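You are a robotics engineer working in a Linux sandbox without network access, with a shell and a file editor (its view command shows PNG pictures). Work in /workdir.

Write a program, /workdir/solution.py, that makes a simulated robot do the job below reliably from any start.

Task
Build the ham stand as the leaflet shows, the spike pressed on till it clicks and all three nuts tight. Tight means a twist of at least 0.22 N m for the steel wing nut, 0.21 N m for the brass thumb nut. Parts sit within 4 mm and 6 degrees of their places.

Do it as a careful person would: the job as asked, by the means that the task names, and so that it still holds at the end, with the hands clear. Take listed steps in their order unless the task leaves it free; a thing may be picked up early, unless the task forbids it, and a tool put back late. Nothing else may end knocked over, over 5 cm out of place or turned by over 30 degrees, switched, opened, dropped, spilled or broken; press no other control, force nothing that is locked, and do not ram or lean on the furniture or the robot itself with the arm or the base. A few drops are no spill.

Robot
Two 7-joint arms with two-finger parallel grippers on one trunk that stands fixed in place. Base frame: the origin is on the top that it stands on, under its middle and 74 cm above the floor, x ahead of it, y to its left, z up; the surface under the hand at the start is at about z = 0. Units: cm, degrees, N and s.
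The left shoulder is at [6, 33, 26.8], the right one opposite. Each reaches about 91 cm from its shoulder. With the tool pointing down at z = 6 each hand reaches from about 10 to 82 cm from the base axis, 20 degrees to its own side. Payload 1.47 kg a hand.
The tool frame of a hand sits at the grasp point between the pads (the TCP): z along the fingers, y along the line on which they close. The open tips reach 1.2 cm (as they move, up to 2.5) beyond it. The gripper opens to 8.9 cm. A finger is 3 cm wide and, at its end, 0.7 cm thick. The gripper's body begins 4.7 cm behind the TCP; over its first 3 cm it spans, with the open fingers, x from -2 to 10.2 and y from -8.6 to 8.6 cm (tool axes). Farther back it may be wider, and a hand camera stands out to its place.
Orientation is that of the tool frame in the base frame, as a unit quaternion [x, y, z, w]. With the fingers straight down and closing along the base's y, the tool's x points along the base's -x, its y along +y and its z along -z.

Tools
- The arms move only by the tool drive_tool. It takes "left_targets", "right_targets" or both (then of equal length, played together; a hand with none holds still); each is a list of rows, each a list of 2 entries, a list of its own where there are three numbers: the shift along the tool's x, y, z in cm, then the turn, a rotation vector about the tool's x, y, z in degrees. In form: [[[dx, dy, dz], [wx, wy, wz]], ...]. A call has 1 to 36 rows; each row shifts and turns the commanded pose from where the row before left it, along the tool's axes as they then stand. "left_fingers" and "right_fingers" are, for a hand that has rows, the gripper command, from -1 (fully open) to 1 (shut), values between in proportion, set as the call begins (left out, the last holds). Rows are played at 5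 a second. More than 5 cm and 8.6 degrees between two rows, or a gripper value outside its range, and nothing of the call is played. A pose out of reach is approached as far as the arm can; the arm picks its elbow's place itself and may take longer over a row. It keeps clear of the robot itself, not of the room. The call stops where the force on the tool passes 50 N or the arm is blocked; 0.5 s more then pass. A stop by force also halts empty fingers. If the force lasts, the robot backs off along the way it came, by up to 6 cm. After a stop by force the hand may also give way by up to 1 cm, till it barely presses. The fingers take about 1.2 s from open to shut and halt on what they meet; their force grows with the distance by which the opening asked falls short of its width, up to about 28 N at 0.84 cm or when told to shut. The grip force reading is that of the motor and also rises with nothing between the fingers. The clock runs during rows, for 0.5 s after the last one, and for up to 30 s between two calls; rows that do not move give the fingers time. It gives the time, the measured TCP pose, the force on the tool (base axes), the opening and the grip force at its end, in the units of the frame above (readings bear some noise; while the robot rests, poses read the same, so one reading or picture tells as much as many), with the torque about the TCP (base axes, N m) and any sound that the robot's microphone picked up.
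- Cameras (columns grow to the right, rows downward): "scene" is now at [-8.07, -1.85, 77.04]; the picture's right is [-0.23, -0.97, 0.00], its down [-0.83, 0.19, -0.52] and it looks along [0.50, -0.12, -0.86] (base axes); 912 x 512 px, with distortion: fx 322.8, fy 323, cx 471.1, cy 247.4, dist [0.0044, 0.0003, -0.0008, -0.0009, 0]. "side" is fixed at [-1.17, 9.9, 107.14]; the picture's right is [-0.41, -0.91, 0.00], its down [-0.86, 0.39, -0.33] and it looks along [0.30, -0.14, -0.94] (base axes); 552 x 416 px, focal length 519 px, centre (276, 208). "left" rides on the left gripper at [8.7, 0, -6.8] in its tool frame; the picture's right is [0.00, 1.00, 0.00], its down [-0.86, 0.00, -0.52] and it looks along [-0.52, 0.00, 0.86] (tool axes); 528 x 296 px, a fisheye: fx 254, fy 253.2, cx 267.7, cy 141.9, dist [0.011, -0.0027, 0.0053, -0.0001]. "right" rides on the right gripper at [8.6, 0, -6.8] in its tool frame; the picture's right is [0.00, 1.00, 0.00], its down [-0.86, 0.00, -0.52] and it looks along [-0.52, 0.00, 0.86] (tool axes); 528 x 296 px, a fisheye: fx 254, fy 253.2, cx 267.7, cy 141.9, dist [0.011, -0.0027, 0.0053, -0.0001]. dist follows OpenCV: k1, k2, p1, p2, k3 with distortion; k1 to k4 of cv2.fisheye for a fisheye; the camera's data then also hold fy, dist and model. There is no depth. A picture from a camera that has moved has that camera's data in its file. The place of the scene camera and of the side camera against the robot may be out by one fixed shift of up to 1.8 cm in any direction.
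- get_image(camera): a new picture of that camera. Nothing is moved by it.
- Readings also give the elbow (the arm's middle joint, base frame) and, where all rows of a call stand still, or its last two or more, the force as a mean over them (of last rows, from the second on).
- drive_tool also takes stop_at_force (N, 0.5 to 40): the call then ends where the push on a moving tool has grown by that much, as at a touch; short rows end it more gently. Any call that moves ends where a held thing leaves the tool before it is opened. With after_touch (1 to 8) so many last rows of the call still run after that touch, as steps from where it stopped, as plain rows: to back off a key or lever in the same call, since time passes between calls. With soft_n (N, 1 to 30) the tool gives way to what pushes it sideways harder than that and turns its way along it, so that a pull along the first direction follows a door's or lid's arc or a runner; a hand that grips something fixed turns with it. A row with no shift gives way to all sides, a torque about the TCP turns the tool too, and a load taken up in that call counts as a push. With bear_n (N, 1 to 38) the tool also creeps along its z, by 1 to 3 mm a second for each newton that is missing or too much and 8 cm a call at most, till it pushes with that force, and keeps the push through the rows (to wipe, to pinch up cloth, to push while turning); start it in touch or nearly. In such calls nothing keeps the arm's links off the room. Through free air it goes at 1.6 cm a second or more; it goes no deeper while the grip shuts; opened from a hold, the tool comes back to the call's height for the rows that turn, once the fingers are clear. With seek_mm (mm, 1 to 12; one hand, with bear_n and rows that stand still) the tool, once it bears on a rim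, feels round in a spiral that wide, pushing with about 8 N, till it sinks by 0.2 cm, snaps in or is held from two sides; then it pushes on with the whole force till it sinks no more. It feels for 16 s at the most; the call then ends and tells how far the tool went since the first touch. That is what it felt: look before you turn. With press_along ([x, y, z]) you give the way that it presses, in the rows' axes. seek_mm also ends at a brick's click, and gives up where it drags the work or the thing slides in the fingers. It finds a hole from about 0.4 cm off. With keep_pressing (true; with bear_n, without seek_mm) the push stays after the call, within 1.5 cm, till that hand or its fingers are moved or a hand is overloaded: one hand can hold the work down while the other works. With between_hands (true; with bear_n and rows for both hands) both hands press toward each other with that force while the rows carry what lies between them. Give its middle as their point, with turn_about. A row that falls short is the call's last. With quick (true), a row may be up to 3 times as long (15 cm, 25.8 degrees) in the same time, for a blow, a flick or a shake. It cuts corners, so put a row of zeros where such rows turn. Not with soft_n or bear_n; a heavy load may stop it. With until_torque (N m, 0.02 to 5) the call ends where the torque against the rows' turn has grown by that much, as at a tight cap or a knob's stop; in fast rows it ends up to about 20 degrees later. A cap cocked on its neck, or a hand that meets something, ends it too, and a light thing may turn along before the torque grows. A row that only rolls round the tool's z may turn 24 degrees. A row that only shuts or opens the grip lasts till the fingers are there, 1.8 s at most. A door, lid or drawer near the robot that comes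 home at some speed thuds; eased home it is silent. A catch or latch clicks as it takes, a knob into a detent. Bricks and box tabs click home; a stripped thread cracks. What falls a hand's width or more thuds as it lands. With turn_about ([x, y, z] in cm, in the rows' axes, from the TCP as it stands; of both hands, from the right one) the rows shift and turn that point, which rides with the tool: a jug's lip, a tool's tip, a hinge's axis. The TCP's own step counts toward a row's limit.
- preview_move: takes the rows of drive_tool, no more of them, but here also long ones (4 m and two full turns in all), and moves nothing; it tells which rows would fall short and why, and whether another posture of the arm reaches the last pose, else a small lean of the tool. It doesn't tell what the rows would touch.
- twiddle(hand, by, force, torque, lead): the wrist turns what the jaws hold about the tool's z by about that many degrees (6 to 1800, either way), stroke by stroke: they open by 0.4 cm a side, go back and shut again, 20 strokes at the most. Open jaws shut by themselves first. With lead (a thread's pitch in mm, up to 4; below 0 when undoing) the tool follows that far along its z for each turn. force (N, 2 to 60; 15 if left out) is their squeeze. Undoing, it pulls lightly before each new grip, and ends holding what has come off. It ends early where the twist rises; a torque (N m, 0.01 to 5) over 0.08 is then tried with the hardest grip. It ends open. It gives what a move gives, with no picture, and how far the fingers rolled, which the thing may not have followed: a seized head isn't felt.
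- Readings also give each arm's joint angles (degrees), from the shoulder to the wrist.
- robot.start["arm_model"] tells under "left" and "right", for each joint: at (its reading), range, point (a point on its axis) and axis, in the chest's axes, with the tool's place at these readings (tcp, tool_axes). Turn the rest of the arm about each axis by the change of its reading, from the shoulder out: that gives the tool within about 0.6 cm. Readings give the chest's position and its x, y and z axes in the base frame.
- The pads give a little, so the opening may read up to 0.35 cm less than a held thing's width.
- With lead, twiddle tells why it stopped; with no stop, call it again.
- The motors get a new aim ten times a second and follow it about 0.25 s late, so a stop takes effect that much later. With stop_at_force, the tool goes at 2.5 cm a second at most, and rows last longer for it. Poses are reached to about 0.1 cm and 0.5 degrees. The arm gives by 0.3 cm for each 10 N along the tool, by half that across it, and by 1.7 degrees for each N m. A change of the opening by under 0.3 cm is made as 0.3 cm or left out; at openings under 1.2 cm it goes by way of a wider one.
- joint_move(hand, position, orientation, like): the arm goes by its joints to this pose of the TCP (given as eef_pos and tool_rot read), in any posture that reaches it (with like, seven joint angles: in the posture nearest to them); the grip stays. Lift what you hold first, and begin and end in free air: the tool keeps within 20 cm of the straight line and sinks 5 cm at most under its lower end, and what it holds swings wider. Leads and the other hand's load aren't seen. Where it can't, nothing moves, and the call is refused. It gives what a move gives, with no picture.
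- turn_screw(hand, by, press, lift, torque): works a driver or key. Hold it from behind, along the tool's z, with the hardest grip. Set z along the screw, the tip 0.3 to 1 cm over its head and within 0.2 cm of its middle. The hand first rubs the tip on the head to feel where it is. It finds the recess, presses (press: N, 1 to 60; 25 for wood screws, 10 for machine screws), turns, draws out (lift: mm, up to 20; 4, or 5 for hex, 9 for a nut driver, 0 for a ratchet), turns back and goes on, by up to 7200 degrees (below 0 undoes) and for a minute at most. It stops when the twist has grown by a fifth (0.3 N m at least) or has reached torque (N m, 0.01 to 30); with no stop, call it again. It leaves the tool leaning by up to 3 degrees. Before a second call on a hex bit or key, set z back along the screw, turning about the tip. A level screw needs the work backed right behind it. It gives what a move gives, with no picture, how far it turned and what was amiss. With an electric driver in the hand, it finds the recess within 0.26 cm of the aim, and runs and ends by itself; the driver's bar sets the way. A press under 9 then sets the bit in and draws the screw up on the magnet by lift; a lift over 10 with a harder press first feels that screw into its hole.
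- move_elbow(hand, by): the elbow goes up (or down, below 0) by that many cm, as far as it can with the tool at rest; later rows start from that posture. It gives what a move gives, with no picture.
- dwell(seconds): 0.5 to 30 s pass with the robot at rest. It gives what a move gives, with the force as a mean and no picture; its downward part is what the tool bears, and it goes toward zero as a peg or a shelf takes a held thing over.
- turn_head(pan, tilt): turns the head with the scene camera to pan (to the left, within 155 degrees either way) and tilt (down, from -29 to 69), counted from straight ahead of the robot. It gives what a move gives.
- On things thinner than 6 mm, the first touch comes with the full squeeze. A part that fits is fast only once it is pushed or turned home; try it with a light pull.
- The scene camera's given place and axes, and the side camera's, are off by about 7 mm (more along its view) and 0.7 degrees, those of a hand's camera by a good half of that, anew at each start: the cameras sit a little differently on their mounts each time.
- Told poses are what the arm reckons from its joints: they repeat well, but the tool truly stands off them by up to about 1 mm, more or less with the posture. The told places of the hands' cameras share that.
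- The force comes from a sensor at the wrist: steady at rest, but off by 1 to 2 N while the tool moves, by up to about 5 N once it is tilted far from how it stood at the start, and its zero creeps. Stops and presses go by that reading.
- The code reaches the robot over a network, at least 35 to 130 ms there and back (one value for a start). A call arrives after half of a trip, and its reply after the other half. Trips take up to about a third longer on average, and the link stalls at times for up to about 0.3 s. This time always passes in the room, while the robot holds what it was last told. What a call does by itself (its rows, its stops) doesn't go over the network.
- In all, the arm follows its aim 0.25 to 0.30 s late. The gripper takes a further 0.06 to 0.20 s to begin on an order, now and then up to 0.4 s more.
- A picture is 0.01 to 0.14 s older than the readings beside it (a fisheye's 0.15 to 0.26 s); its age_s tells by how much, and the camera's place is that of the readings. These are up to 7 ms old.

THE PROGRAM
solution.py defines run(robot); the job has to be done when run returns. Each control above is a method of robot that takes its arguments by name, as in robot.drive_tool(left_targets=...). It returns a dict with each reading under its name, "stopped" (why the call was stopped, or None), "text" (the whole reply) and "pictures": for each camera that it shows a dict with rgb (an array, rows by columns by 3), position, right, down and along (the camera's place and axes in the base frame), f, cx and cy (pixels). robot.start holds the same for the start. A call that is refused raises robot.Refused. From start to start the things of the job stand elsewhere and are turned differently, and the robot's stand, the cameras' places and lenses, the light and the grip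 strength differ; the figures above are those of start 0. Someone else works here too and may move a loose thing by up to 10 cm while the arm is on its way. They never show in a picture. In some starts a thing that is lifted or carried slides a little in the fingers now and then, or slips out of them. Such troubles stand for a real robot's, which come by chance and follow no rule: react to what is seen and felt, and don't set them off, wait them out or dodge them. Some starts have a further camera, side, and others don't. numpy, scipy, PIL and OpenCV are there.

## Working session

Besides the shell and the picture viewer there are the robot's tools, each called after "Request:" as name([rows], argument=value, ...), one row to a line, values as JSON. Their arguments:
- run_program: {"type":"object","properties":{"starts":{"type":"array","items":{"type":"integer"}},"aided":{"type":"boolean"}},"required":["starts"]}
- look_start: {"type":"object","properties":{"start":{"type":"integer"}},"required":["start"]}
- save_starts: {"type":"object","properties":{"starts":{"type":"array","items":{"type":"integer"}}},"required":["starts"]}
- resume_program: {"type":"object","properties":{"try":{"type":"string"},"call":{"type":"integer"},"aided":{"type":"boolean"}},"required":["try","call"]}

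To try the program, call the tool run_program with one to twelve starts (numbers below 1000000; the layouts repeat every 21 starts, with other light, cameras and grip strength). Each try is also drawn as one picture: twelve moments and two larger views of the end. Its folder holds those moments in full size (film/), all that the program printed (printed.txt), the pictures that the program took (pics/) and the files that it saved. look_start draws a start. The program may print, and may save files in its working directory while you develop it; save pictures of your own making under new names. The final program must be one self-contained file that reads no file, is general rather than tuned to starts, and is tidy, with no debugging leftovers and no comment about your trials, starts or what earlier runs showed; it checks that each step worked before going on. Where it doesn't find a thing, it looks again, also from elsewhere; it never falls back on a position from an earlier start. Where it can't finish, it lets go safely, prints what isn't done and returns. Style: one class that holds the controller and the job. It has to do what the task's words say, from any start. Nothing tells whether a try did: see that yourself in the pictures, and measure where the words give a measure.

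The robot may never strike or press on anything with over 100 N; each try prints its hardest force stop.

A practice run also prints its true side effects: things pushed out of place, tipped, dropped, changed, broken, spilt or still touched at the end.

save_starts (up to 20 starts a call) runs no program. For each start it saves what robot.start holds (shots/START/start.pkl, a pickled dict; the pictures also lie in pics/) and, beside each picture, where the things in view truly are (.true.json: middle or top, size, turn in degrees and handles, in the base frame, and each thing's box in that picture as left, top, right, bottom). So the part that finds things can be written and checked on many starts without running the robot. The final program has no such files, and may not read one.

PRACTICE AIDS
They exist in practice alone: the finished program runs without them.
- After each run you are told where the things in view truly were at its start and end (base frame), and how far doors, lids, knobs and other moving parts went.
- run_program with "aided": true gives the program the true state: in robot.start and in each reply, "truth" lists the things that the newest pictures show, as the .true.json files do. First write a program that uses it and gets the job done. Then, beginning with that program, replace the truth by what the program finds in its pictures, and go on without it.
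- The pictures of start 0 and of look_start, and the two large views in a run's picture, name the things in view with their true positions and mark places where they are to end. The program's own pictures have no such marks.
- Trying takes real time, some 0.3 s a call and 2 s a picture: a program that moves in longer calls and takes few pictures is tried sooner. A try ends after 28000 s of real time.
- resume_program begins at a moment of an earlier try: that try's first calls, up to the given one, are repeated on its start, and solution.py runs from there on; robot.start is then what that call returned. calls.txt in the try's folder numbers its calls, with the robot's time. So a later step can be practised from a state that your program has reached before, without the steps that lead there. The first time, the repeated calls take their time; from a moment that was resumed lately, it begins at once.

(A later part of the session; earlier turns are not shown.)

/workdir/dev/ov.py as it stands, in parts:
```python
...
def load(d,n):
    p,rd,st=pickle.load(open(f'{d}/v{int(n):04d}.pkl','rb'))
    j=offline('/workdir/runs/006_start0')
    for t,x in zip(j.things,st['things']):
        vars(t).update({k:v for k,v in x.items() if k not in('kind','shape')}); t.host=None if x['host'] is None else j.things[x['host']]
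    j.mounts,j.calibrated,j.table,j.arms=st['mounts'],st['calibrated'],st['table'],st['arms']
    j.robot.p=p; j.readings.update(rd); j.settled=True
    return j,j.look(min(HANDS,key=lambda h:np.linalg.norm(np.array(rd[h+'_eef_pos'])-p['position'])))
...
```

Request:
run_program(starts=[2,12,7,9,13,18], aided=true)

```text
start 2: the program crashed; ended at 165 s after 124 calls; force stops 0; side effects: ham spike is still touched; picture: runs/020_start2/film.png
truly, at the start (base frame, cm): ham stand board middle [25.9, -24.9, 2.2], turned -91.0 degrees; wooden upright middle [47.3, -54.7, 12.2], turned -37.0 degrees; dark brace middle [36.4, -51.2, 4.6], turned -121.0 degrees; steel spacer middle [41.3, -42.8, 2.2], turned 67.0 degrees; dark brace middle [35.3, -66.2, 4.6], turned -63.0 degrees; steel spacer middle [42.8, -67.4, 2.2], turned -20.0 degrees; hoof saddle middle [43.4, -4.8, 1.5], turned -17.0 degrees; clamp bar middle [42.2, 20.5, 0.8], turned 7.0 degrees; red drip cup middle [57.0, 22.5, 1.7], turned 72.0 degrees; black cradle middle [29.6, 7.5, 2.3], turned 163.0 degrees; steel wing nut middle [28.6, -54.7, 0.9], turned -82.0 degrees; steel wing nut middle [17.8, -58.2, 0.9], turned -86.0 degrees; brass thumb nut middle [13.9, 20.6, 0.9], turned 60.0 degrees; blunt spike middle [13.3, -5.9, 0.8], turned -57.0 degrees; leaflet middle [64.5, -23.0, 13.3], turned -96.0 degrees
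truly, at the end (base frame, cm): ham stand board middle [25.9, -24.9, 2.2], turned -91.0 degrees; wooden upright middle [47.3, -54.7, 12.2], turned -37.0 degrees; dark brace middle [36.4, -51.2, 4.6], turned -121.0 degrees; steel spacer middle [41.3, -42.8, 2.2], turned 67.0 degrees; dark brace middle [35.3, -66.2, 4.6], turned -63.0 degrees; steel spacer middle [42.8, -67.4, 2.2], turned -20.0 degrees; hoof saddle middle [43.4, -4.8, 1.5], turned -17.0 degrees; clamp bar middle [42.2, 20.5, 0.8], turned 7.0 degrees; red drip cup middle [57.0, 22.5, 1.7], turned 72.0 degrees; black cradle middle [26.1, -11.6, 5.4], turned -91.0 degrees; steel wing nut middle [28.6, -54.7, 0.9], turned -82.0 degrees; steel wing nut middle [17.8, -58.2, 0.9], turned -86.0 degrees; brass thumb nut middle [13.9, 20.6, 0.9], turned 60.0 degrees; blunt spike middle [26.1, -8.4, 5.3], turned -22.0 degrees; leaflet middle [64.5, -23.0, 13.3], turned -96.0 degrees
unknown []
calibrated right 6 0.98 [ 0.04  0.36 -0.12]
calibrated left 6 0.98 [-0.01 -0.12 -0.32]
fetch cradle left 0.0
 lowered True [0.03 0.07 0.04] [0.12 0.06 0.1 ] F[-0.4 -0.2 -1.8]
stage spike left [14.    8.    0.27] 0.9396926207860278
fetch spike right 1.2
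 lowered True [-0.    0.    0.64] [ 0.01  0.12 -0.04] F[ 2.5 -0.9 -1. ]
Traceback (most recent call last):
  File "solution.py", line 1391, in run
    r=j.call('drive_tool',**{h+'_targets':[STILL]*2},bear_n=10,seek_mm=3,press_along=(j.tool(h)[:3,:3].T@-Z).tolist()); print(' seek',j.off(th,host,seat),show(r)); j.look(h)
                                                                                                                                                          ^^^^
NameError: name 'show' is not defined

start 12: the program crashed; ended at 172 s after 126 calls; force stops 0; side effects: ham spike is still touched; picture: runs/020_start12/film.png
truly, at the start (base frame, cm): ham stand board middle [22.0, -4.2, 2.2], turned -76.0 degrees; wooden upright middle [38.7, -37.1, 12.2], turned 4.0 degrees; dark brace middle [22.7, -35.6, 4.6], turned -87.0 degrees; steel spacer middle [22.6, -30.3, 2.2], turned -90.0 degrees; dark brace middle [21.6, -46.3, 4.6], turned -72.0 degrees; steel spacer middle [28.7, -45.8, 2.2], turned -35.0 degrees; hoof saddle middle [42.9, 1.5, 1.5], turned -61.0 degrees; clamp bar middle [45.1, 49.2, 0.8], turned 159.0 degrees; red drip cup middle [40.2, 24.7, 1.7], turned 179.0 degrees; black cradle middle [22.2, 28.3, 2.3], turned 105.0 degrees; steel wing nut middle [38.4, -49.6, 0.9], turned -140.0 degrees; steel wing nut middle [42.0, -14.4, 0.9], turned 136.0 degrees; brass thumb nut middle [23.4, 47.4, 0.9], turned -130.0 degrees; blunt spike middle [36.9, 33.7, 0.8], turned 165.0 degrees; leaflet middle [63.5, -12.1, 13.3], turned -84.0 degrees
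truly, at the end (base frame, cm): ham stand board middle [21.9, -4.2, 2.2], turned -75.0 degrees; wooden upright middle [38.7, -37.1, 12.2], turned 4.0 degrees; dark brace middle [22.7, -35.6, 4.6], turned -87.0 degrees; steel spacer middle [22.6, -30.3, 2.2], turned -90.0 degrees; dark brace middle [21.6, -46.3, 4.6], turned -72.0 degrees; steel spacer middle [28.7, -45.8, 2.2], turned -35.0 degrees; hoof saddle middle [42.9, 1.5, 1.5], turned -61.0 degrees; clamp bar middle [45.1, 49.2, 0.8], turned 159.0 degrees; red drip cup middle [40.2, 24.7, 1.7], turned 179.0 degrees; black cradle middle [18.6, 8.7, 5.4], turned -75.0 degrees; steel wing nut middle [38.4, -49.6, 0.9], turned -140.0 degrees; steel wing nut middle [42.0, -14.4, 0.9], turned 136.0 degrees; brass thumb nut middle [23.4, 47.4, 0.9], turned -130.0 degrees; blunt spike middle [17.8, 11.7, 5.3], turned 167.0 degrees
unknown []
calibrated right 6 0.99 [ 0.18 -0.08  0.7 ]
calibrated left 6 0.95 [ 0.15  0.44 -0.07]
fetch cradle right 0.0
 lowered True [-0.05  0.02  0.06] [-0.12 -0.09 -0.08] F[-0.1 -0.2 -1.6]
stage spike left [58.   40.    0.27] 0.939692620786028
fetch spike left 2.4
 lowered True [-0.01 -0.    0.9 ] [-0.05  0.07 -0.22] F[-0.1 -0.1  0. ]
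Traceback (most recent call last):
  File "solution.py", line 1391, in run
    r=j.call('drive_tool',**{h+'_targets':[STILL]*2},bear_n=10,seek_mm=3,press_along=(j.tool(h)[:3,:3].T@-Z).tolist()); print(' seek',j.off(th,host,seat),show(r)); j.look(h)
                                                                                                                                                          ^^^^
NameError: name 'show' is not defined

start 7: the program crashed; ended at 179 s after 129 calls; force stops 0; side effects: ham brace is still touched; picture: runs/020_start7/film.png
truly, at the start (base frame, cm): ham stand board middle [27.2, 0.0, 2.2], turned -90.0 degrees; wooden upright middle [38.1, -28.3, 12.2], turned 1.0 degrees; dark brace middle [29.2, -31.7, 4.6], turned -71.0 degrees; steel spacer middle [43.5, -24.0, 2.2], turned 4.0 degrees; dark brace middle [46.5, -36.6, 4.6], turned -107.0 degrees; steel spacer middle [18.9, -27.7, 2.2], turned 121.0 degrees; hoof saddle middle [43.3, 20.4, 1.5], turned -135.0 degrees; clamp bar middle [39.0, 34.7, 0.8], turned 56.0 degrees; red drip cup middle [20.8, 49.8, 1.7], turned -109.0 degrees; black cradle middle [23.6, 31.2, 2.3], turned 168.0 degrees; steel wing nut middle [44.4, 0.4, 0.9], turned 136.0 degrees; steel wing nut middle [30.9, -44.4, 0.9], turned 61.0 degrees; brass thumb nut middle [55.4, 34.1, 0.9], turned 145.0 degrees; blunt spike middle [44.1, 47.0, 0.8], turned -74.0 degrees; leaflet middle [63.1, 7.9, 13.3], turned -87.0 degrees
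truly, at the end (base frame, cm): ham stand board middle [26.9, -0.1, 2.2], turned -91.0 degrees; wooden upright middle [26.8, -12.6, 13.4], turned -91.0 degrees; dark brace middle [26.8, -8.4, 6.1], turned 90.0 degrees; steel spacer middle [43.5, -24.0, 2.2], turned 4.0 degrees; dark brace middle [46.5, -36.6, 4.6], turned -107.0 degrees; steel spacer middle [18.9, -27.7, 2.2], turned 121.0 degrees; hoof saddle middle [43.3, 20.4, 1.5], turned -135.0 degrees; clamp bar middle [39.0, 34.7, 0.8], turned 56.0 degrees; red drip cup middle [27.0, 1.0, 2.8], turned 89.0 degrees; black cradle middle [23.6, 31.2, 2.3], turned 168.0 degrees; steel wing nut middle [44.4, 0.4, 0.9], turned 136.0 degrees; steel wing nut middle [30.9, -44.4, 0.9], turned 61.0 degrees; brass thumb nut middle [55.4, 34.1, 0.9], turned 145.0 degrees; blunt spike middle [44.1, 47.0, 0.8], turned -74.0 degrees; leaflet middle [63.1, 7.9, 13.3], turned -87.0 degrees
unknown []
calibrated left 6 0.97 [0.22 0.35 0.05]
calibrated right 6 0.98 [-0.38 -0.68  0.41]
fetch drip cup left 2.4
 lowered True [ 0.04 -0.02 -0.21] [-0.25  0.13 -0.07] F[0.  0.  0.3]
fetch upright right 0.1
 lowered True [ 0.04  0.04 -0.02] [ 0.09 -0.25  0.5 ] F[ 0.   0.  -3.1]
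fetch brace right 2.7
 lowered True [0.05 0.02 1.55] [-0.07 -0.35 -0.  ] F[ 0.   0.3 -0.2]
Traceback (most recent call last):
  File "solution.py", line 1391, in run
    r=j.call('drive_tool',**{h+'_targets':[STILL]*2},bear_n=10,seek_mm=3,press_along=(j.tool(h)[:3,:3].T@-Z).tolist()); print(' seek',j.off(th,host,seat),show(r)); j.look(h)
                                                                                                                                                          ^^^^
NameError: name 'show' is not defined

start 9: the program crashed; ended at 157 s after 124 calls; force stops 0; side effects: ham upright is still touched; ham brace is still touched; picture: runs/020_start9/film.png
truly, at the start (base frame, cm): ham stand board middle [25.7, -13.7, 2.2], turned -88.0 degrees; wooden upright middle [40.4, -46.0, 12.2], turned -12.0 degrees; dark brace middle [27.5, -46.4, 4.6], turned -120.0 degrees; steel spacer middle [38.7, -14.5, 2.2], turned -3.0 degrees; dark brace middle [31.5, -56.2, 4.6], turned -122.0 degrees; steel spacer middle [39.0, -54.7, 2.2], turned 166.0 degrees; hoof saddle middle [42.5, 11.6, 1.5], turned -7.0 degrees; clamp bar middle [30.9, 33.9, 0.8], turned -98.0 degrees; red drip cup middle [50.5, 34.9, 1.7], turned -174.0 degrees; black cradle middle [10.3, 18.2, 2.3], turned 52.0 degrees; steel wing nut middle [39.6, -25.7, 0.9], turned 114.0 degrees; steel wing nut middle [22.0, -53.9, 0.9], turned 176.0 degrees; brass thumb nut middle [53.1, 21.2, 0.9], turned 45.0 degrees; blunt spike middle [40.1, -2.4, 0.8], turned -67.0 degrees; leaflet middle [61.7, -6.4, 13.3], turned -78.0 degrees
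truly, at the end (base frame, cm): ham stand board middle [25.7, -13.7, 2.2], turned -88.0 degrees; wooden upright middle [26.0, -26.4, 13.4], turned -88.0 degrees; dark brace middle [25.8, -22.0, 6.1], turned 92.0 degrees; steel spacer middle [38.7, -14.5, 2.2], turned -3.0 degrees; dark brace middle [31.5, -56.2, 4.6], turned -122.0 degrees; steel spacer middle [39.0, -54.7, 2.2], turned 166.0 degrees; hoof saddle middle [42.5, 11.6, 1.5], turned -7.0 degrees; clamp bar middle [30.9, 33.9, 0.8], turned -98.0 degrees; red drip cup middle [25.6, -12.6, 2.8], turned 92.0 degrees; black cradle middle [10.3, 18.2, 2.3], turned 52.0 degrees; steel wing nut middle [39.6, -25.7, 0.9], turned 114.0 degrees; steel wing nut middle [22.0, -53.9, 0.9], turned 176.0 degrees; brass thumb nut middle [53.1, 21.2, 0.9], turned 45.0 degrees; blunt spike middle [40.1, -2.4, 0.8], turned -67.0 degrees; leaflet middle [61.7, -6.4, 13.3], turned -78.0 degrees
unknown []
calibrated right 6 0.98 [ 0.06 -0.07 -0.18]
calibrated left 6 0.97 [-0.03  0.29 -0.  ]
fetch drip cup left 0.3
 lowered False [ 0.03  0.04 -0.35] [ 0.26  0.24 -0.35] F[0.  0.3 0. ]
fetch upright right 1.1
 lowered True [-0.05  0.   -0.02] [0.03 0.13 0.24] F[-0.2 -0.5 -2.6]
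fetch brace right 4.4
 lowered True [-0.02  0.    1.71] [ 0.27  0.14 -0.16] F[-0.7  0.1 -0.2]
Traceback (most recent call last):
  File "solution.py", line 1391, in run
    r=j.call('drive_tool',**{h+'_targets':[STILL]*2},bear_n=10,seek_mm=3,press_along=(j.tool(h)[:3,:3].T@-Z).tolist()); print(' seek',j.off(th,host,seat),show(r)); j.look(h)
                                                                                                                                                          ^^^^
NameError: name 'show' is not defined

start 13: the program crashed; ended at 133 s after 101 calls; force stops 0; side effects: ham upright is still touched; picture: runs/020_start13/film.png
truly, at the start (base frame, cm): ham stand board middle [28.2, -26.1, 2.2], turned -91.0 degrees; wooden upright middle [40.1, -54.3, 12.2], turned 10.0 degrees; dark brace middle [23.3, -52.9, 4.6], turned -107.0 degrees; steel spacer middle [29.2, -61.2, 2.2], turned 53.0 degrees; dark brace middle [36.4, -65.7, 4.6], turned -85.0 degrees; steel spacer middle [39.3, -38.2, 2.2], turned -114.0 degrees; hoof saddle middle [44.7, -16.7, 1.5], turned 20.0 degrees; clamp bar middle [63.3, -2.2, 0.8], turned 88.0 degrees; red drip cup middle [36.1, 20.0, 1.7], turned 49.0 degrees; black cradle middle [30.2, 4.0, 2.3], turned 98.0 degrees; steel wing nut middle [12.8, -47.8, 0.9], turned 47.0 degrees; steel wing nut middle [14.0, -66.1, 0.9], turned 11.0 degrees; brass thumb nut middle [15.7, -10.0, 0.9], turned 20.0 degrees; blunt spike middle [11.3, 6.7, 0.8], turned -119.0 degrees; leaflet middle [64.0, -30.6, 13.3], turned -83.0 degrees
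truly, at the end (base frame, cm): ham stand board middle [28.2, -26.1, 2.2], turned -91.0 degrees; wooden upright middle [28.1, -38.6, 13.4], turned -90.0 degrees; dark brace middle [23.3, -52.9, 4.6], turned -107.0 degrees; steel spacer middle [29.2, -61.2, 2.2], turned 53.0 degrees; dark brace middle [36.4, -65.7, 4.6], turned -85.0 degrees; steel spacer middle [39.3, -38.2, 2.2], turned -114.0 degrees; hoof saddle middle [44.7, -16.7, 1.5], turned 20.0 degrees; clamp bar middle [63.3, -2.2, 0.8], turned 88.0 degrees; red drip cup middle [28.3, -25.0, 2.8], turned -92.0 degrees; black cradle middle [30.2, 4.0, 2.3], turned 98.0 degrees; steel wing nut middle [12.8, -47.8, 0.9], turned 47.0 degrees; steel wing nut middle [14.0, -66.1, 0.9], turned 11.0 degrees; brass thumb nut middle [15.7, -10.0, 0.9], turned 20.0 degrees; blunt spike middle [11.3, 6.7, 0.8], turned -119.0 degrees; leaflet middle [64.0, -30.6, 13.3], turned -83.0 degrees
unknown []
calibrated right 6 0.97 [0.29 0.12 0.69]
calibrated left 6 0.97 [0.07 0.07 0.65]
fetch drip cup left 0.7
 lowered True [ 0.01  0.   -0.14] [-0.03  0.27 -0.25] F[-0.1 -0.2  0.7]
fetch upright right 0.9
 lowered True [ 0.03 -0.06  1.2 ] [-0.13  0.07  0.17] F[-0.9 -0.2  3. ]
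Traceback (most recent call last):
  File "solution.py", line 1391, in run
    r=j.call('drive_tool',**{h+'_targets':[STILL]*2},bear_n=10,seek_mm=3,press_along=(j.tool(h)[:3,:3].T@-Z).tolist()); print(' seek',j.off(th,host,seat),show(r)); j.look(h)
                                                                                                                                                          ^^^^
NameError: name 'show' is not defined

start 18: the program crashed; ended at 214 s after 160 calls; force stops 0; side effects: ham brace is still touched; picture: runs/020_start18/film.png
truly, at the start (base frame, cm): ham stand board middle [27.2, -25.0, 2.2], turned -90.0 degrees; wooden upright middle [39.6, -58.1, 12.2], turned -19.0 degrees; dark brace middle [29.6, -54.7, 4.6], turned -121.0 degrees; steel spacer middle [39.1, -22.4, 2.2], turned 168.0 degrees; dark brace middle [31.0, -63.3, 4.6], turned -60.0 degrees; steel spacer middle [12.9, -62.6, 2.2], turned -41.0 degrees; hoof saddle middle [42.7, -3.7, 1.5], turned 76.0 degrees; clamp bar middle [37.2, 18.3, 0.8], turned -71.0 degrees; red drip cup middle [14.1, 7.3, 1.7], turned -165.0 degrees; black cradle middle [28.5, 5.1, 2.3], turned 90.0 degrees; steel wing nut middle [42.6, -38.7, 0.9], turned -23.0 degrees; steel wing nut middle [22.5, -52.2, 0.9], turned 54.0 degrees; brass thumb nut middle [6.1, -12.3, 0.9], turned -171.0 degrees; blunt spike middle [27.0, 18.1, 0.8], turned -127.0 degrees; leaflet middle [62.5, -24.7, 13.3], turned -86.0 degrees
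truly, at the end (base frame, cm): ham stand board middle [27.2, -25.0, 2.2], turned -90.0 degrees; wooden upright middle [27.2, -37.5, 13.4], turned -90.0 degrees; dark brace middle [27.2, -33.2, 6.1], turned 90.0 degrees; steel spacer middle [39.1, -22.4, 2.2], turned 168.0 degrees; dark brace middle [27.1, -42.1, 7.5], turned -90.0 degrees; hoof saddle middle [42.7, -3.7, 1.5], turned 76.0 degrees; clamp bar middle [37.2, 18.3, 0.8], turned -71.0 degrees; red drip cup middle [27.3, -23.9, 2.8], turned 90.0 degrees; black cradle middle [28.5, 5.1, 2.3], turned 90.0 degrees; steel wing nut middle [42.6, -38.7, 0.9], turned -23.0 degrees; steel wing nut middle [22.5, -52.2, 0.9], turned 54.0 degrees; brass thumb nut middle [6.1, -12.3, 0.9], turned -171.0 degrees; blunt spike middle [27.0, 18.1, 0.8], turned -127.0 degrees; leaflet middle [62.5, -24.7, 13.3], turned -86.0 degrees
unknown []
calibrated right 6 0.99 [ 0.07 -0.18  0.46]
calibrated left 6 0.95 [0.33 0.04 0.71]
fetch drip cup left 1.7
 lowered False [ 0.02  0.02 -0.29] [-0.34 -0.24 -0.12] F[ 0.8 -0.4  2.4]
fetch upright right 1.1
 lowered True [-0.02 -0.03 -0.06] [-0.13  0.03 -0.48] F[-0.5 -0.4 -3. ]
fetch brace right 4.2
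 lowered True [-0.04 -0.03  0.2 ] [-0.5   0.   -0.18] F[-0.4 -0.5  0.3]
fetch brace right 2.9
 lowered True [ 0.1  -0.02  1.86] [-0.36  0.05 -0.13] F[-0.1 -3.4 -0.6]
Traceback (most recent call last):
  File "solution.py", line 1391, in run
    r=j.call('drive_tool',**{h+'_targets':[STILL]*2},bear_n=10,seek_mm=3,press_along=(j.tool(h)[:3,:3].T@-Z).tolist()); print(' seek',j.off(th,host,seat),show(r)); j.look(h)
                                                                                                                                                          ^^^^
NameError: name 'show' is not defined
```

```bash
cd /workdir; for n in 2 12 7 9 13 18; do echo "== $n"; tail -n 12 runs/020_start$n/log.txt | grep -v "get_image\|dwell\|\[cp" | tail -n 6 | sed 's/"[a-z]* joints allow[^"]*",\?//; s/; the commanded pose now lies[^"]*//' | cut -c1-520; done
```

```text
== 2
   #   confirm board 0.99 0.98 0.42 [0.01 0.01 0.  ] [-0.01 -0.    0.02]
   #   held spike 0.74 1.00 1.00 [-0.01 -0.02 -0.05] [-0.03 -0.4  -0.  ]
120 t=154.3 drive_tool {'right_targets': '2x[[-0.04, 0.02, 0.28], [-0.06, -0.01, -0.02]]'} -> [25.85, -8.4, 7.58] [0.2, -0.2, -0.2] [0.03, 0.03, 0.0] 1.58 []
   #   aimed [-0.08 -0.07 -0.07] [0.12 0.01 0.04]
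121 t=156.4 drive_tool {'right_targets': '13x[[-0.0, 0.0, 0.14], [0.0, 0.0, 0.0]]', 'stop_at_force': 3.0} -> [25.96, -8.34, 6.79] [1.0, 0.0, -0.6] [-0.01, -0.03, 0.01] 1.58 [ "stopped in row 8 (right hand): the force on the tool changed by as much as was asked"]
124 t=164.5 drive_tool {'right_targets': '2x[[0, 0, 0], [0, 0, 0]]', 'bear_n': 10, 'seek_mm': 3, 'press_along': [-0.01, 0.0, 1.0]} -> [26.12, -8.32, 6.48] [2.4, -0.5, 0.2] [-0.03, -0.09, 0.0] 1.55 [ 'the right tool went since the first touch: [0.14, -0.03, -0.01]', 'stopped in row 2 (right hand): it sank and bears again, or is held from two sides; the commanded pose is now the measured one']
== 12
   #   confirm board 0.96 0.97 0.42 [-0.02 -0.03  0.02] [-0.01 -0.01 -0.04]
   #   held spike 0.78 1.00 1.00 [ 0.08 -0.   -0.05] [ 0.02  0.04 -0.  ]
122 t=163.9 drive_tool {'left_targets': '2x[[-0.03, -0.01, 0.28], [0.03, -0.02, -0.05]]'} -> [17.95, 11.78, 7.65] [0.1, -0.4, 0.2] [0.06, 0.02, 0.0] 1.59 []
   #   aimed [ 0.04 -0.   -0.04] [-0.2   0.15  0.1 ]
123 t=165.7 drive_tool {'left_targets': '13x[[-0.0, -0.0, 0.14], [0.0, 0.0, 0.0]]', 'stop_at_force': 3.0} -> [17.91, 11.81, 7.18] [-0.1, -0.2, 0.0] [0.03, 0.0, 0.0] 1.57 [ "stopped in row 6 (left hand): the force on the tool changed by as much as was asked"]
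126 t=172.4 drive_tool {'left_targets': '2x[[0, 0, 0], [0, 0, 0]]', 'bear_n': 10, 'seek_mm': 3, 'press_along': [0.0, -0.01, 1.0]} -> [17.69, 11.74, 6.48] [-0.1, 0.2, 1.4] [0.03, 0.03, -0.01] 1.57 [ 'the left tool went since the first touch: [-0.21, -0.03, -0.01]', 'stopped in row 2 (left hand): it sank and bears again, or is held from two sides; the commanded pose is now the measured one']
== 7
   #   confirm board 0.98 1.00 0.20 [0.01 0.03 0.  ] [-0.02 -0.02  0.01]
   #   held brace 0.89 0.83 0.68 [ 0.09 -0.   -0.08] [-0.07  0.13 -0.03]
125 t=157.6 drive_tool {'right_targets': '2x[[0.1, 0.01, 0.25], [0.17, -0.12, -0.03]]'} -> [27.22, -8.67, 9.76] [0.1, 0.5, 0.2] [0.03, 0.03, -0.02] 1.6 []
   #   aimed [ 0.01  0.06 -0.04] [ 0.15 -0.43 -0.04]
126 t=159.5 drive_tool {'right_targets': '18x[[0.05, 0.0, 0.13], [0.0, 0.0, 0.0]]', 'stop_at_force': 3.0} -> [27.23, -8.75, 9.15] [0.0, 0.4, 0.0] [0.0, 0.0, 0.0] 1.6 [ "stopped in row 7 (right hand): the force on the tool changed by as much as was asked"]
129 t=179.1 drive_tool {'right_targets': '2x[[0, 0, 0], [0, 0, 0]]', 'bear_n': 10, 'seek_mm': 3, 'press_along': [0.37, 0.0, 0.93]} -> [26.81, -8.72, 7.8] [2.9, -0.4, 3.7] [-0.14, -0.04, -0.03] 1.6 [ 'the right tool went since the first touch: [-0.39, 0.03, -0.07]']
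== 9
   #   confirm board 0.99 1.00 0.18 [ 0.01 -0.02 -0.  ] [-0.01  0.01  0.02]
   #   held brace 0.84 0.84 0.74 [ 0.05  0.01 -0.06] [-0.02  0.21  0.01]
120 t=145.2 drive_tool {'right_targets': '2x[[0.09, 0.03, 0.24], [-0.13, -0.07, 0.0]]'} -> [26.01, -22.46, 9.7] [-0.1, 0.4, 0.4] [0.02, -0.01, 0.01] 1.6 []
   #   aimed [0.06 0.07 0.02] [-0.25  0.06  0.28]
121 t=146.9 drive_tool {'right_targets': '18x[[0.06, -0.0, 0.13], [0.0, 0.0, 0.0]]', 'stop_at_force': 3.0} -> [25.93, -22.53, 9.19] [-0.3, 0.3, -0.2] [0.04, 0.03, 0.0] 1.6 [ "stopped in row 6 (right hand): the force on the tool changed by as much as was asked"]
124 t=157.3 drive_tool {'right_targets': '2x[[0, 0, 0], [0, 0, 0]]', 'bear_n': 10, 'seek_mm': 3, 'press_along': [0.43, -0.01, 0.9]} -> [25.81, -22.3, 7.73] [0.4, 0.6, 1.1] [0.03, -0.04, 0.04] 1.6 [ 'the right tool went since the first touch: [-0.16, 0.25, -1.25]', 'stopped in row 2 (right hand): it sank and bears again, or is held from two sides; the commanded pose is now the measured one']
== 13
   #   confirm board 0.96 0.95 0.69 [ 0.03 -0.01  0.02] [-0.01 -0.01  0.01]
   #   held upright 0.56 0.54 0.95 [-0.09  0.04 -0.04] [ 0.   -0.29  0.23]
97 t=112.5 drive_tool {'right_targets': '2x[[0.01, -0.0, 0.26], [-0.04, 0.07, -0.15]]'} -> [27.88, -38.6, 20.26] [-0.3, -0.5, -3.6] [0.08, -0.05, 0.0] 2.81 []
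   #   aimed [-0.08 -0.   -0.01] [ 0.07 -0.25 -0.17]
98 t=115.0 drive_tool {'right_targets': '18x[[0.0, 0.0, 0.14], [0.0, 0.0, 0.0]]', 'stop_at_force': 3.0} -> [27.95, -38.64, 19.28] [-0.2, -0.3, 0.3] [0.02, -0.04, 0.0] 2.84 [ "stopped in row 9 (right hand): the force on the tool changed by as much as was asked"]
101 t=133.1 drive_tool {'right_targets': '2x[[0, 0, 0], [0, 0, 0]]', 'bear_n': 10, 'seek_mm': 3, 'press_along': [0.0, 0.0, 1.0]} -> [28.1, -38.6, 19.25] [-5.1, -1.7, 9.7] [-0.02, 0.16, -0.11] 2.81 [ 'the right tool went since the first touch: [0.14, 0.02, -0.04]']
== 18
   #   confirm board 0.99 0.99 0.25 [ 0.01 -0.03 -0.03] [0.09 0.06 0.03]
   #   held brace 0.89 0.69 0.68 [0.04 0.   0.01] [ 0.17 -0.57 -0.03]
156 t=205.7 drive_tool {'right_targets': '2x[[0.08, 0.01, 0.26], [-0.28, 0.4, 0.04]]'} -> [27.28, -41.28, 9.79] [-0.3, -3.8, 1.8] [0.15, -0.02, 0.02] 1.6 []
   #   aimed [ 0.02 -0.1   0.13] [-0.2  -0.13  0.24]
157 t=207.3 drive_tool {'right_targets': '18x[[0.06, -0.0, 0.13], [0.0, 0.0, 0.0]]', 'stop_at_force': 3.0} -> [27.27, -41.31, 9.3] [-0.4, -1.2, -0.4] [0.03, -0.05, -0.01] 1.6 [ "stopped in row 5 (right hand): the force on the tool changed by as much as was asked"]
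160 t=214.1 drive_tool {'right_targets': '2x[[0, 0, 0], [0, 0, 0]]', 'bear_n': 10, 'seek_mm': 3, 'press_along': [0.41, -0.01, 0.91]} -> [27.09, -41.77, 9.14] [0.0, 0.5, 0.4] [0.02, -0.02, -0.01] 1.6 [ 'the right tool went since the first touch: [-0.2, -0.46, 0.06]', 'stopped in row 2 (right hand): it sank and bears again, or is held from two sides; the commanded pose is now the measured one']
```

```bash
cd /workdir/dev && grep "#" ../runs/020_start13/log.txt | tail -n 12 | cut -c1-150; ls ../runs/020_start18/v*.pkl | tail -n 16 | xargs -n1 basename | tr '\n' ' '; python3 - <<'E'
import json
for t in json.load(open('/workdir/shots/7/pics/000_scene.true.json'))[:20] if isinstance(json.load(open('/workdir/shots/7/pics/000_scene.true.json')),list) else []: print(t['name'],t.get('size'),t.get('centre'))
E
python3 ov.py a.png 2 1.8 - 1 020_start18 $(ls ../runs/020_start18/v*.pkl | tail -n 10 | xargs -n1 basename | sed 's/v0*//;s/.pkl//' | sed -n '1p;2p;3p;5p;7p;9p')
```

```text
   # [cp done3 call 71]
   #   confirm upright 0.83 0.92 1.00 [-0.09 -0.07  0.03] [ 0.07  0.09 -0.1 ]
   #   confirm upright 0.79 0.87 1.00 [0.04 0.02 0.01] [ 0.12 -0.05  0.05]
   #   gripped 2.81 2.8 27.9 [0.1 0.3 0. ]
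   #   held upright 0.84 0.88 0.95 [ 0.13  0.02 -0.04] [-0.    0.24 -0.07]
   #   confirm board 0.96 0.96 0.67 [-0.11 -0.13 -0.01] [-0.1  -0.02  0.07]
   #   held upright 0.67 0.55 0.95 [-0.03  0.04  0.07] [-0.03 -0.22  0.09]
   #   confirm board 0.96 0.95 0.69 [ 0.03 -0.01  0.02] [-0.01 -0.01  0.01]
   #   held upright 0.56 0.54 0.95 [-0.09  0.04 -0.04] [ 0.   -0.29  0.23]
   #   aimed [-0.08 -0.   -0.01] [ 0.07 -0.25 -0.17]
   # [cp aim4 call 97]
   # [cp low4 call 100]
v0095.pkl v0099.pkl v0103.pkl v0109.pkl v0112.pkl v0117.pkl v0124.pkl v0127.pkl v0131.pkl v0135.pkl v0141.pkl v0144.pkl v0149.pkl v0152.pkl v0155.pkl v0159.pkl 
```

View /workdir/tmp/a.png

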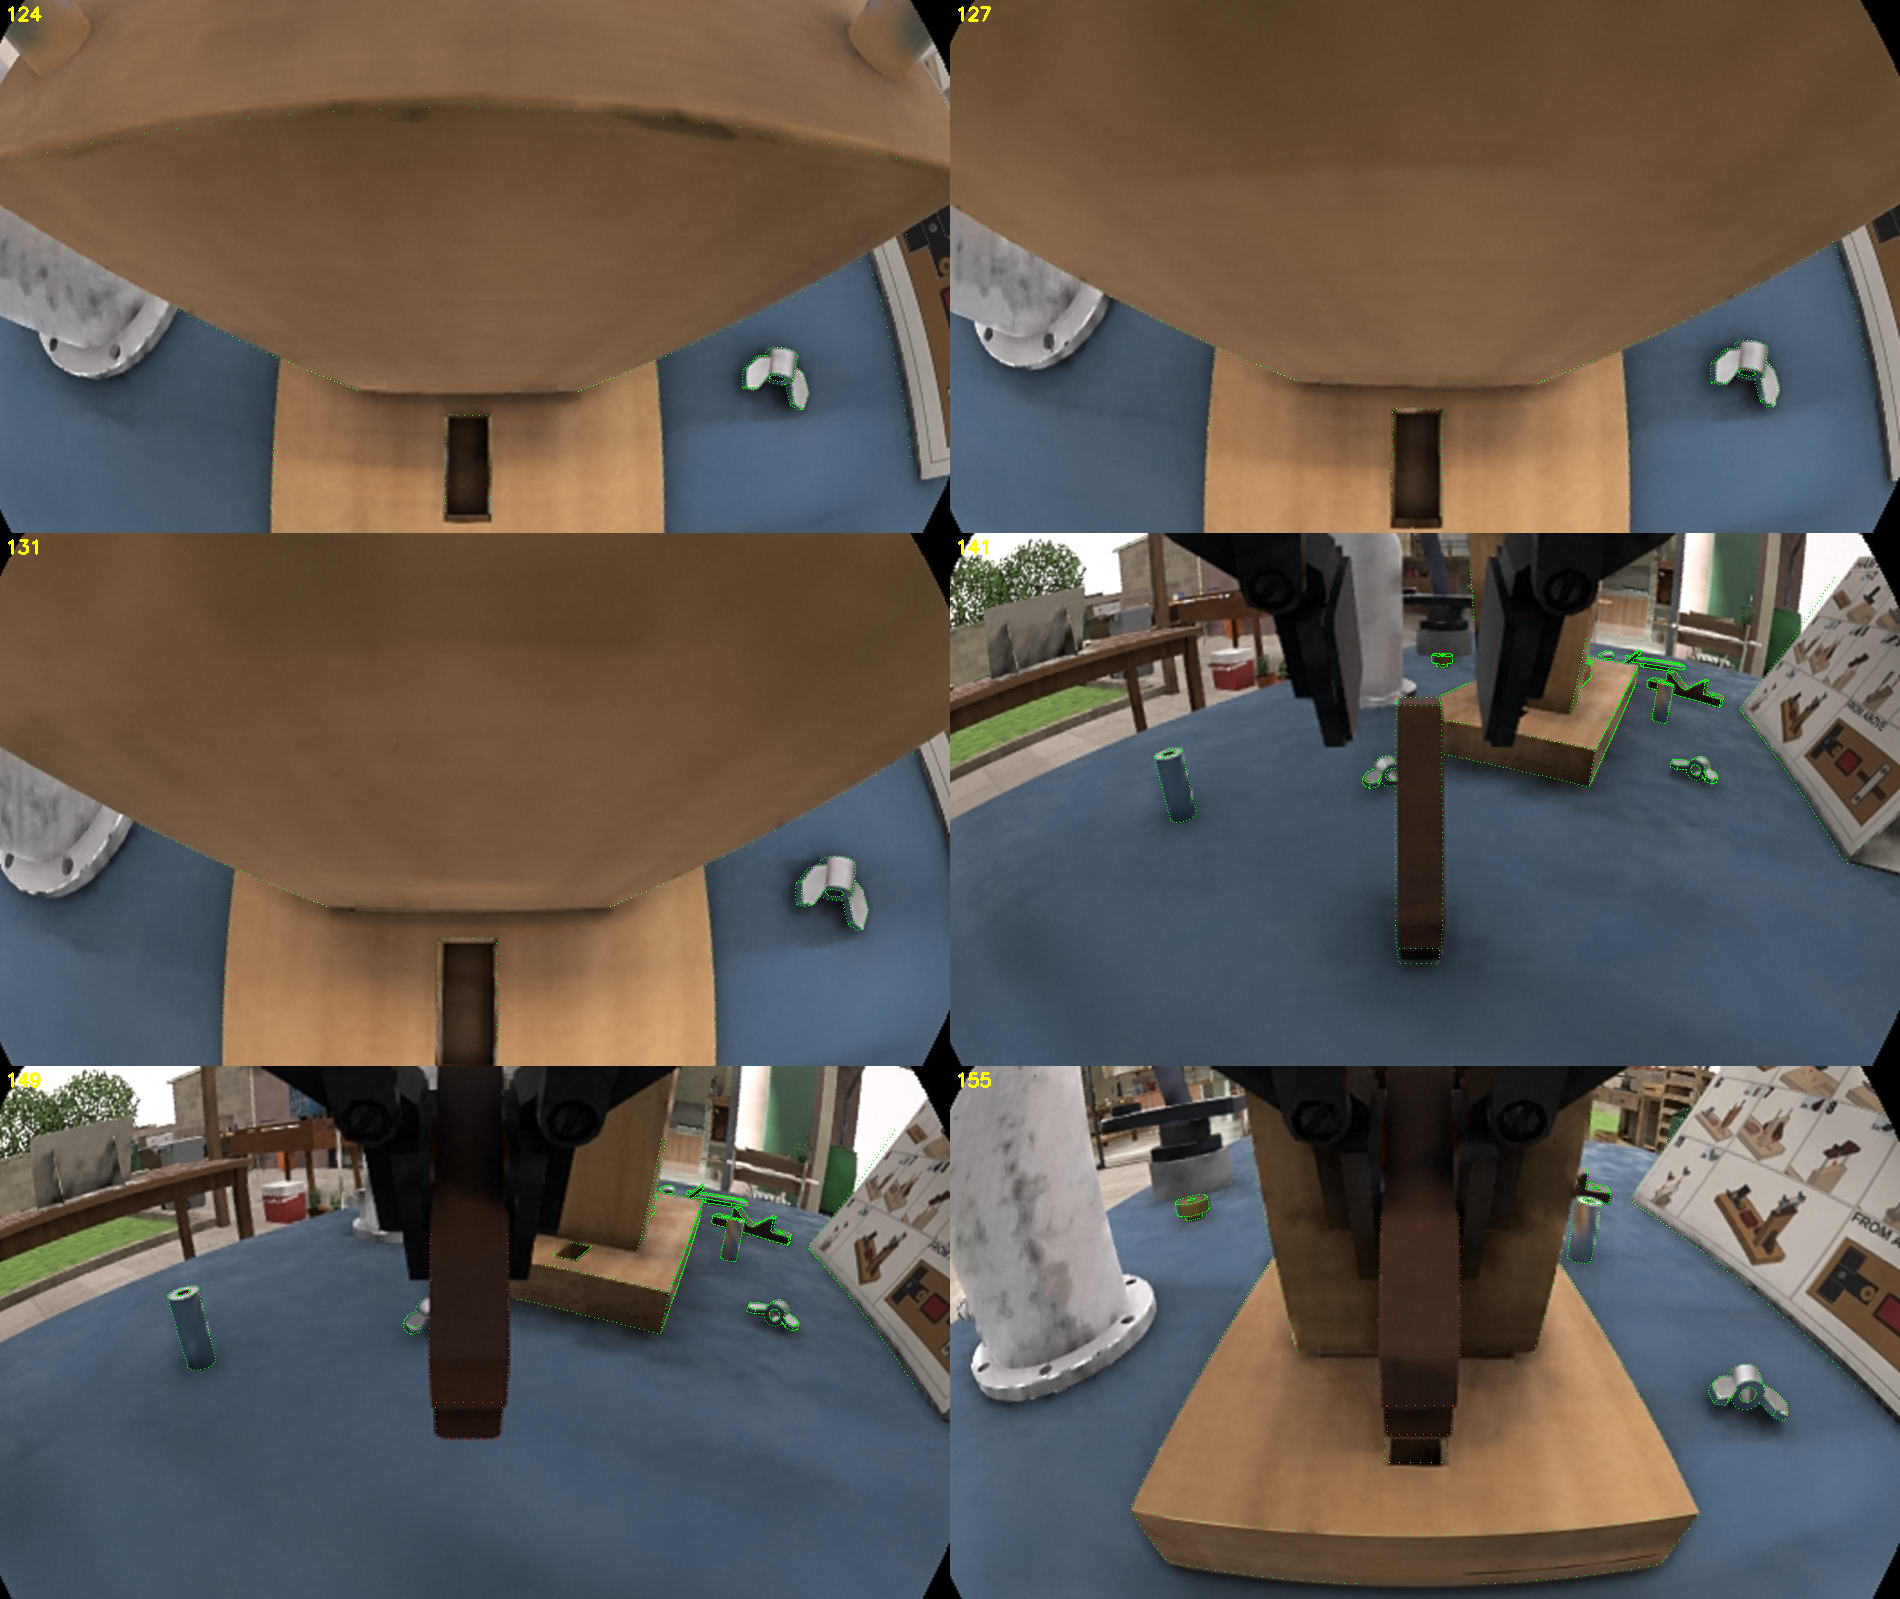

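```bash
cd /workdir/dev && python3 ov.py a.png 3 6 "(205,296,215,315)" 1 020_start18 124 131 155 && python3 ov.py b.png 3 6 "(160,251,215,315)" 1 020_start18 144 149 159 && python3 -c "
import cv2,numpy as np
cv2.imwrite('../tmp/a.png',np.vstack([cv2.imread('../tmp/a.png'),cv2.imread('../tmp/b.png')]))"; python3 - <<'E'
import json
d=json.load(open('/workdir/shots/7/pics/000_scene.true.json'))
d=d if isinstance(d,list) else list(d.values())[0]
for t in d: print({k:v for k,v in t.items() if k!='box'})
E
```

```text
Traceback (most recent call last):
  File "<stdin>", line 4, in <module>
TypeError: 'float' object is not iterable
```

View /workdir/tmp/a.png

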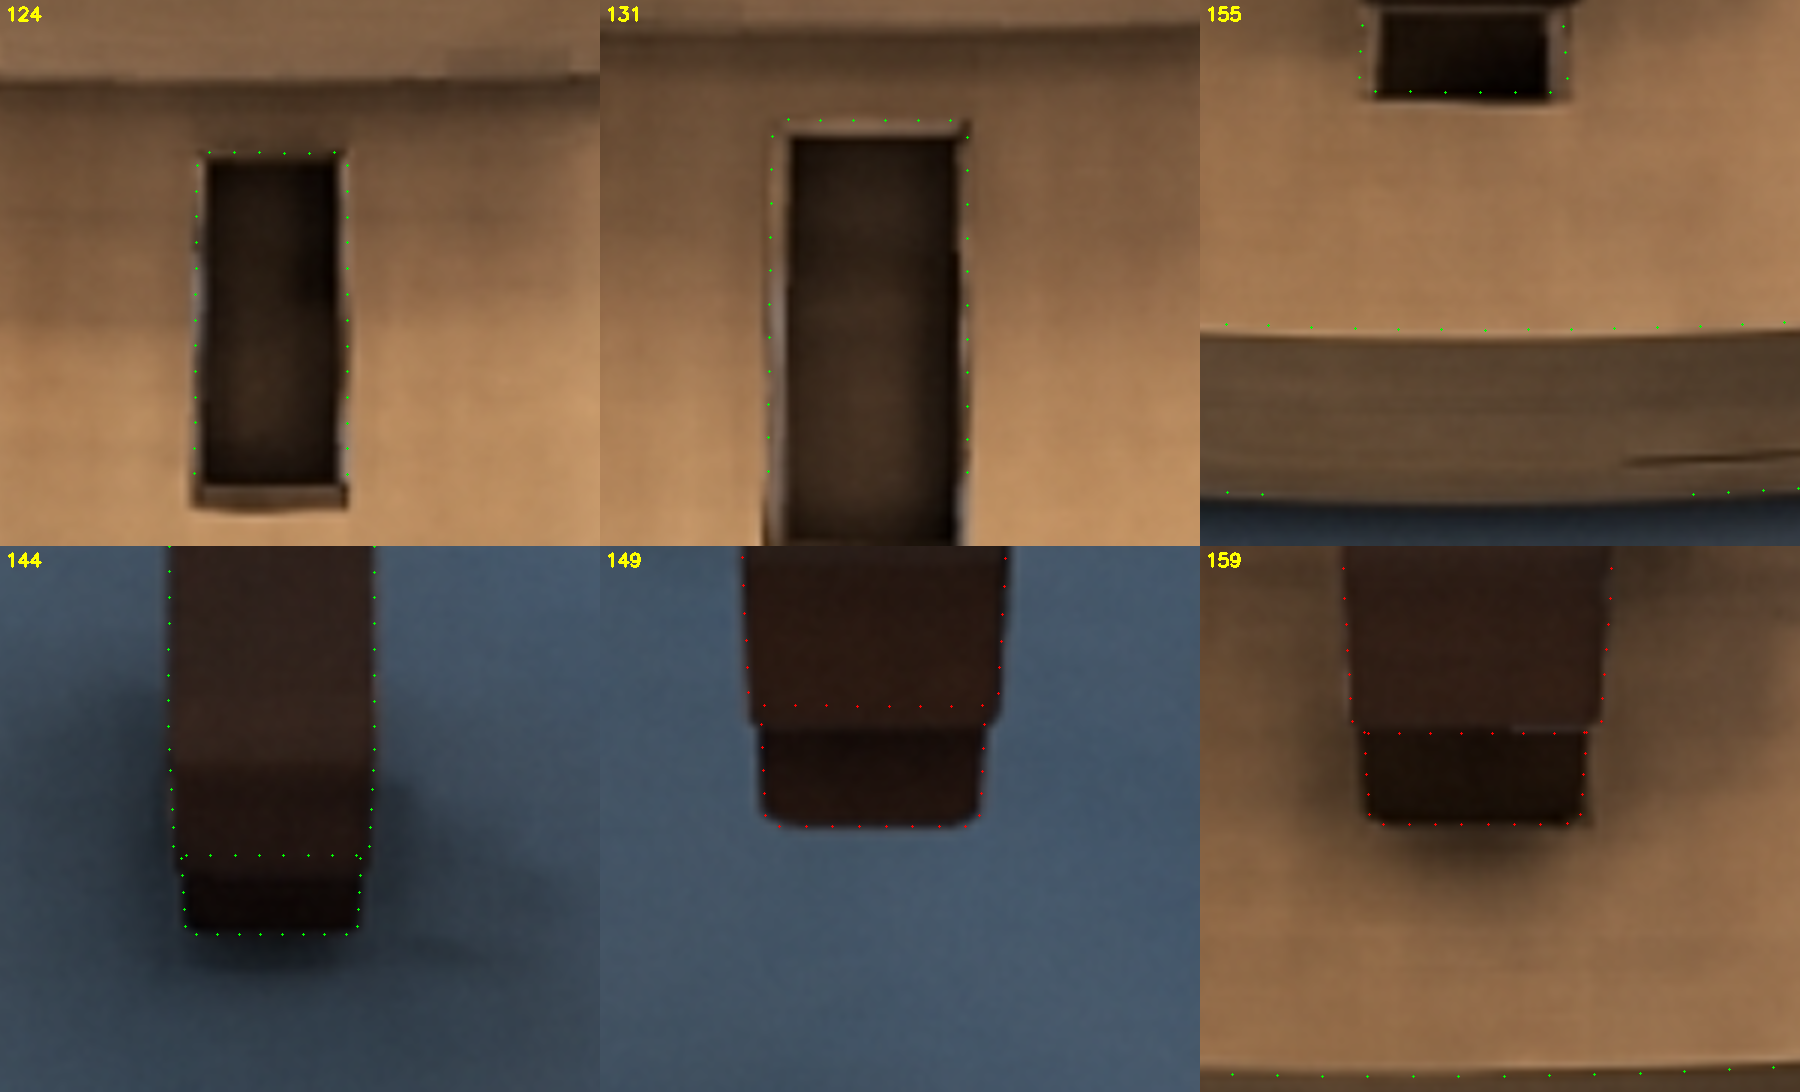

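```bash
cd /workdir/dev && ls ../runs/020_start13/v*.pkl | tail -n 8 | xargs -n1 basename | tr '\n' ' '; python3 ov.py a.png 2 1.7 - 1 020_start13 $(ls ../runs/020_start13/v*.pkl | tail -n 6 | xargs -n1 basename | sed 's/v0*//;s/.pkl//'); python3 - <<'E'
import json
d=json.load(open('/workdir/shots/7/pics/000_scene.true.json'))
for k,v in d.items():
    if isinstance(v,list) and v and isinstance(v[0],dict):
        for t in v: print({k:v for k,v in t.items() if k in('name','size','centre')})
E
```

```text
v0067.pkl v0071.pkl v0081.pkl v0084.pkl v0089.pkl v0093.pkl v0096.pkl v0100.pkl {'name': 'ham stand board', 'centre': [27.2, 0.0, 2.2], 'size': [42.0, 15.0, 4.4]}
{'name': 'wooden upright', 'centre': [38.1, -28.3, 12.2], 'size': [2.8, 11.2, 24.3]}
{'name': 'dark brace', 'centre': [29.2, -31.7, 4.6], 'size': [5.6, 1.6, 9.1]}
{'name': 'steel spacer', 'centre': [43.5, -24.0, 2.2], 'size': [1.8, 1.8, 4.4]}
{'name': 'dark brace', 'centre': [46.5, -36.6, 4.6], 'size': [5.6, 1.6, 9.1]}
{'name': 'steel spacer', 'centre': [18.9, -27.7, 2.2], 'size': [1.8, 1.8, 4.4]}
{'name': 'hoof saddle', 'centre': [43.3, 20.4, 1.5], 'size': [3.4, 11.6, 3.0]}
{'name': 'clamp bar', 'centre': [39.0, 34.7, 0.8], 'size': [2.8, 11.6, 1.5]}
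{'name': 'red drip cup', 'centre': [20.8, 49.8, 1.7], 'size': [8.9, 5.5, 3.4]}
{'name': 'black cradle', 'centre': [23.6, 31.2, 2.3], 'size': [11.3, 12.4, 4.6]}
{'name': 'steel wing nut', 'centre': [44.4, 0.4, 0.9], 'size': [4.2, 1.7, 2.4]}
{'name': 'steel wing nut', 'centre': [30.9, -44.4, 0.9], 'size': [4.2, 1.7, 2.4]}
{'name': 'brass thumb nut', 'centre': [55.4, 34.1, 0.9], 'size': [3.2, 3.2, 1.8]}
{'name': 'blunt spike', 'centre': [44.1, 47.0, 0.8], 'size': [1.6, 1.6, 3.2]}
{'name': 'leaflet', 'centre': [63.1, 7.9, 13.3], 'size': [42.0, 19.3, 26.5]}
```

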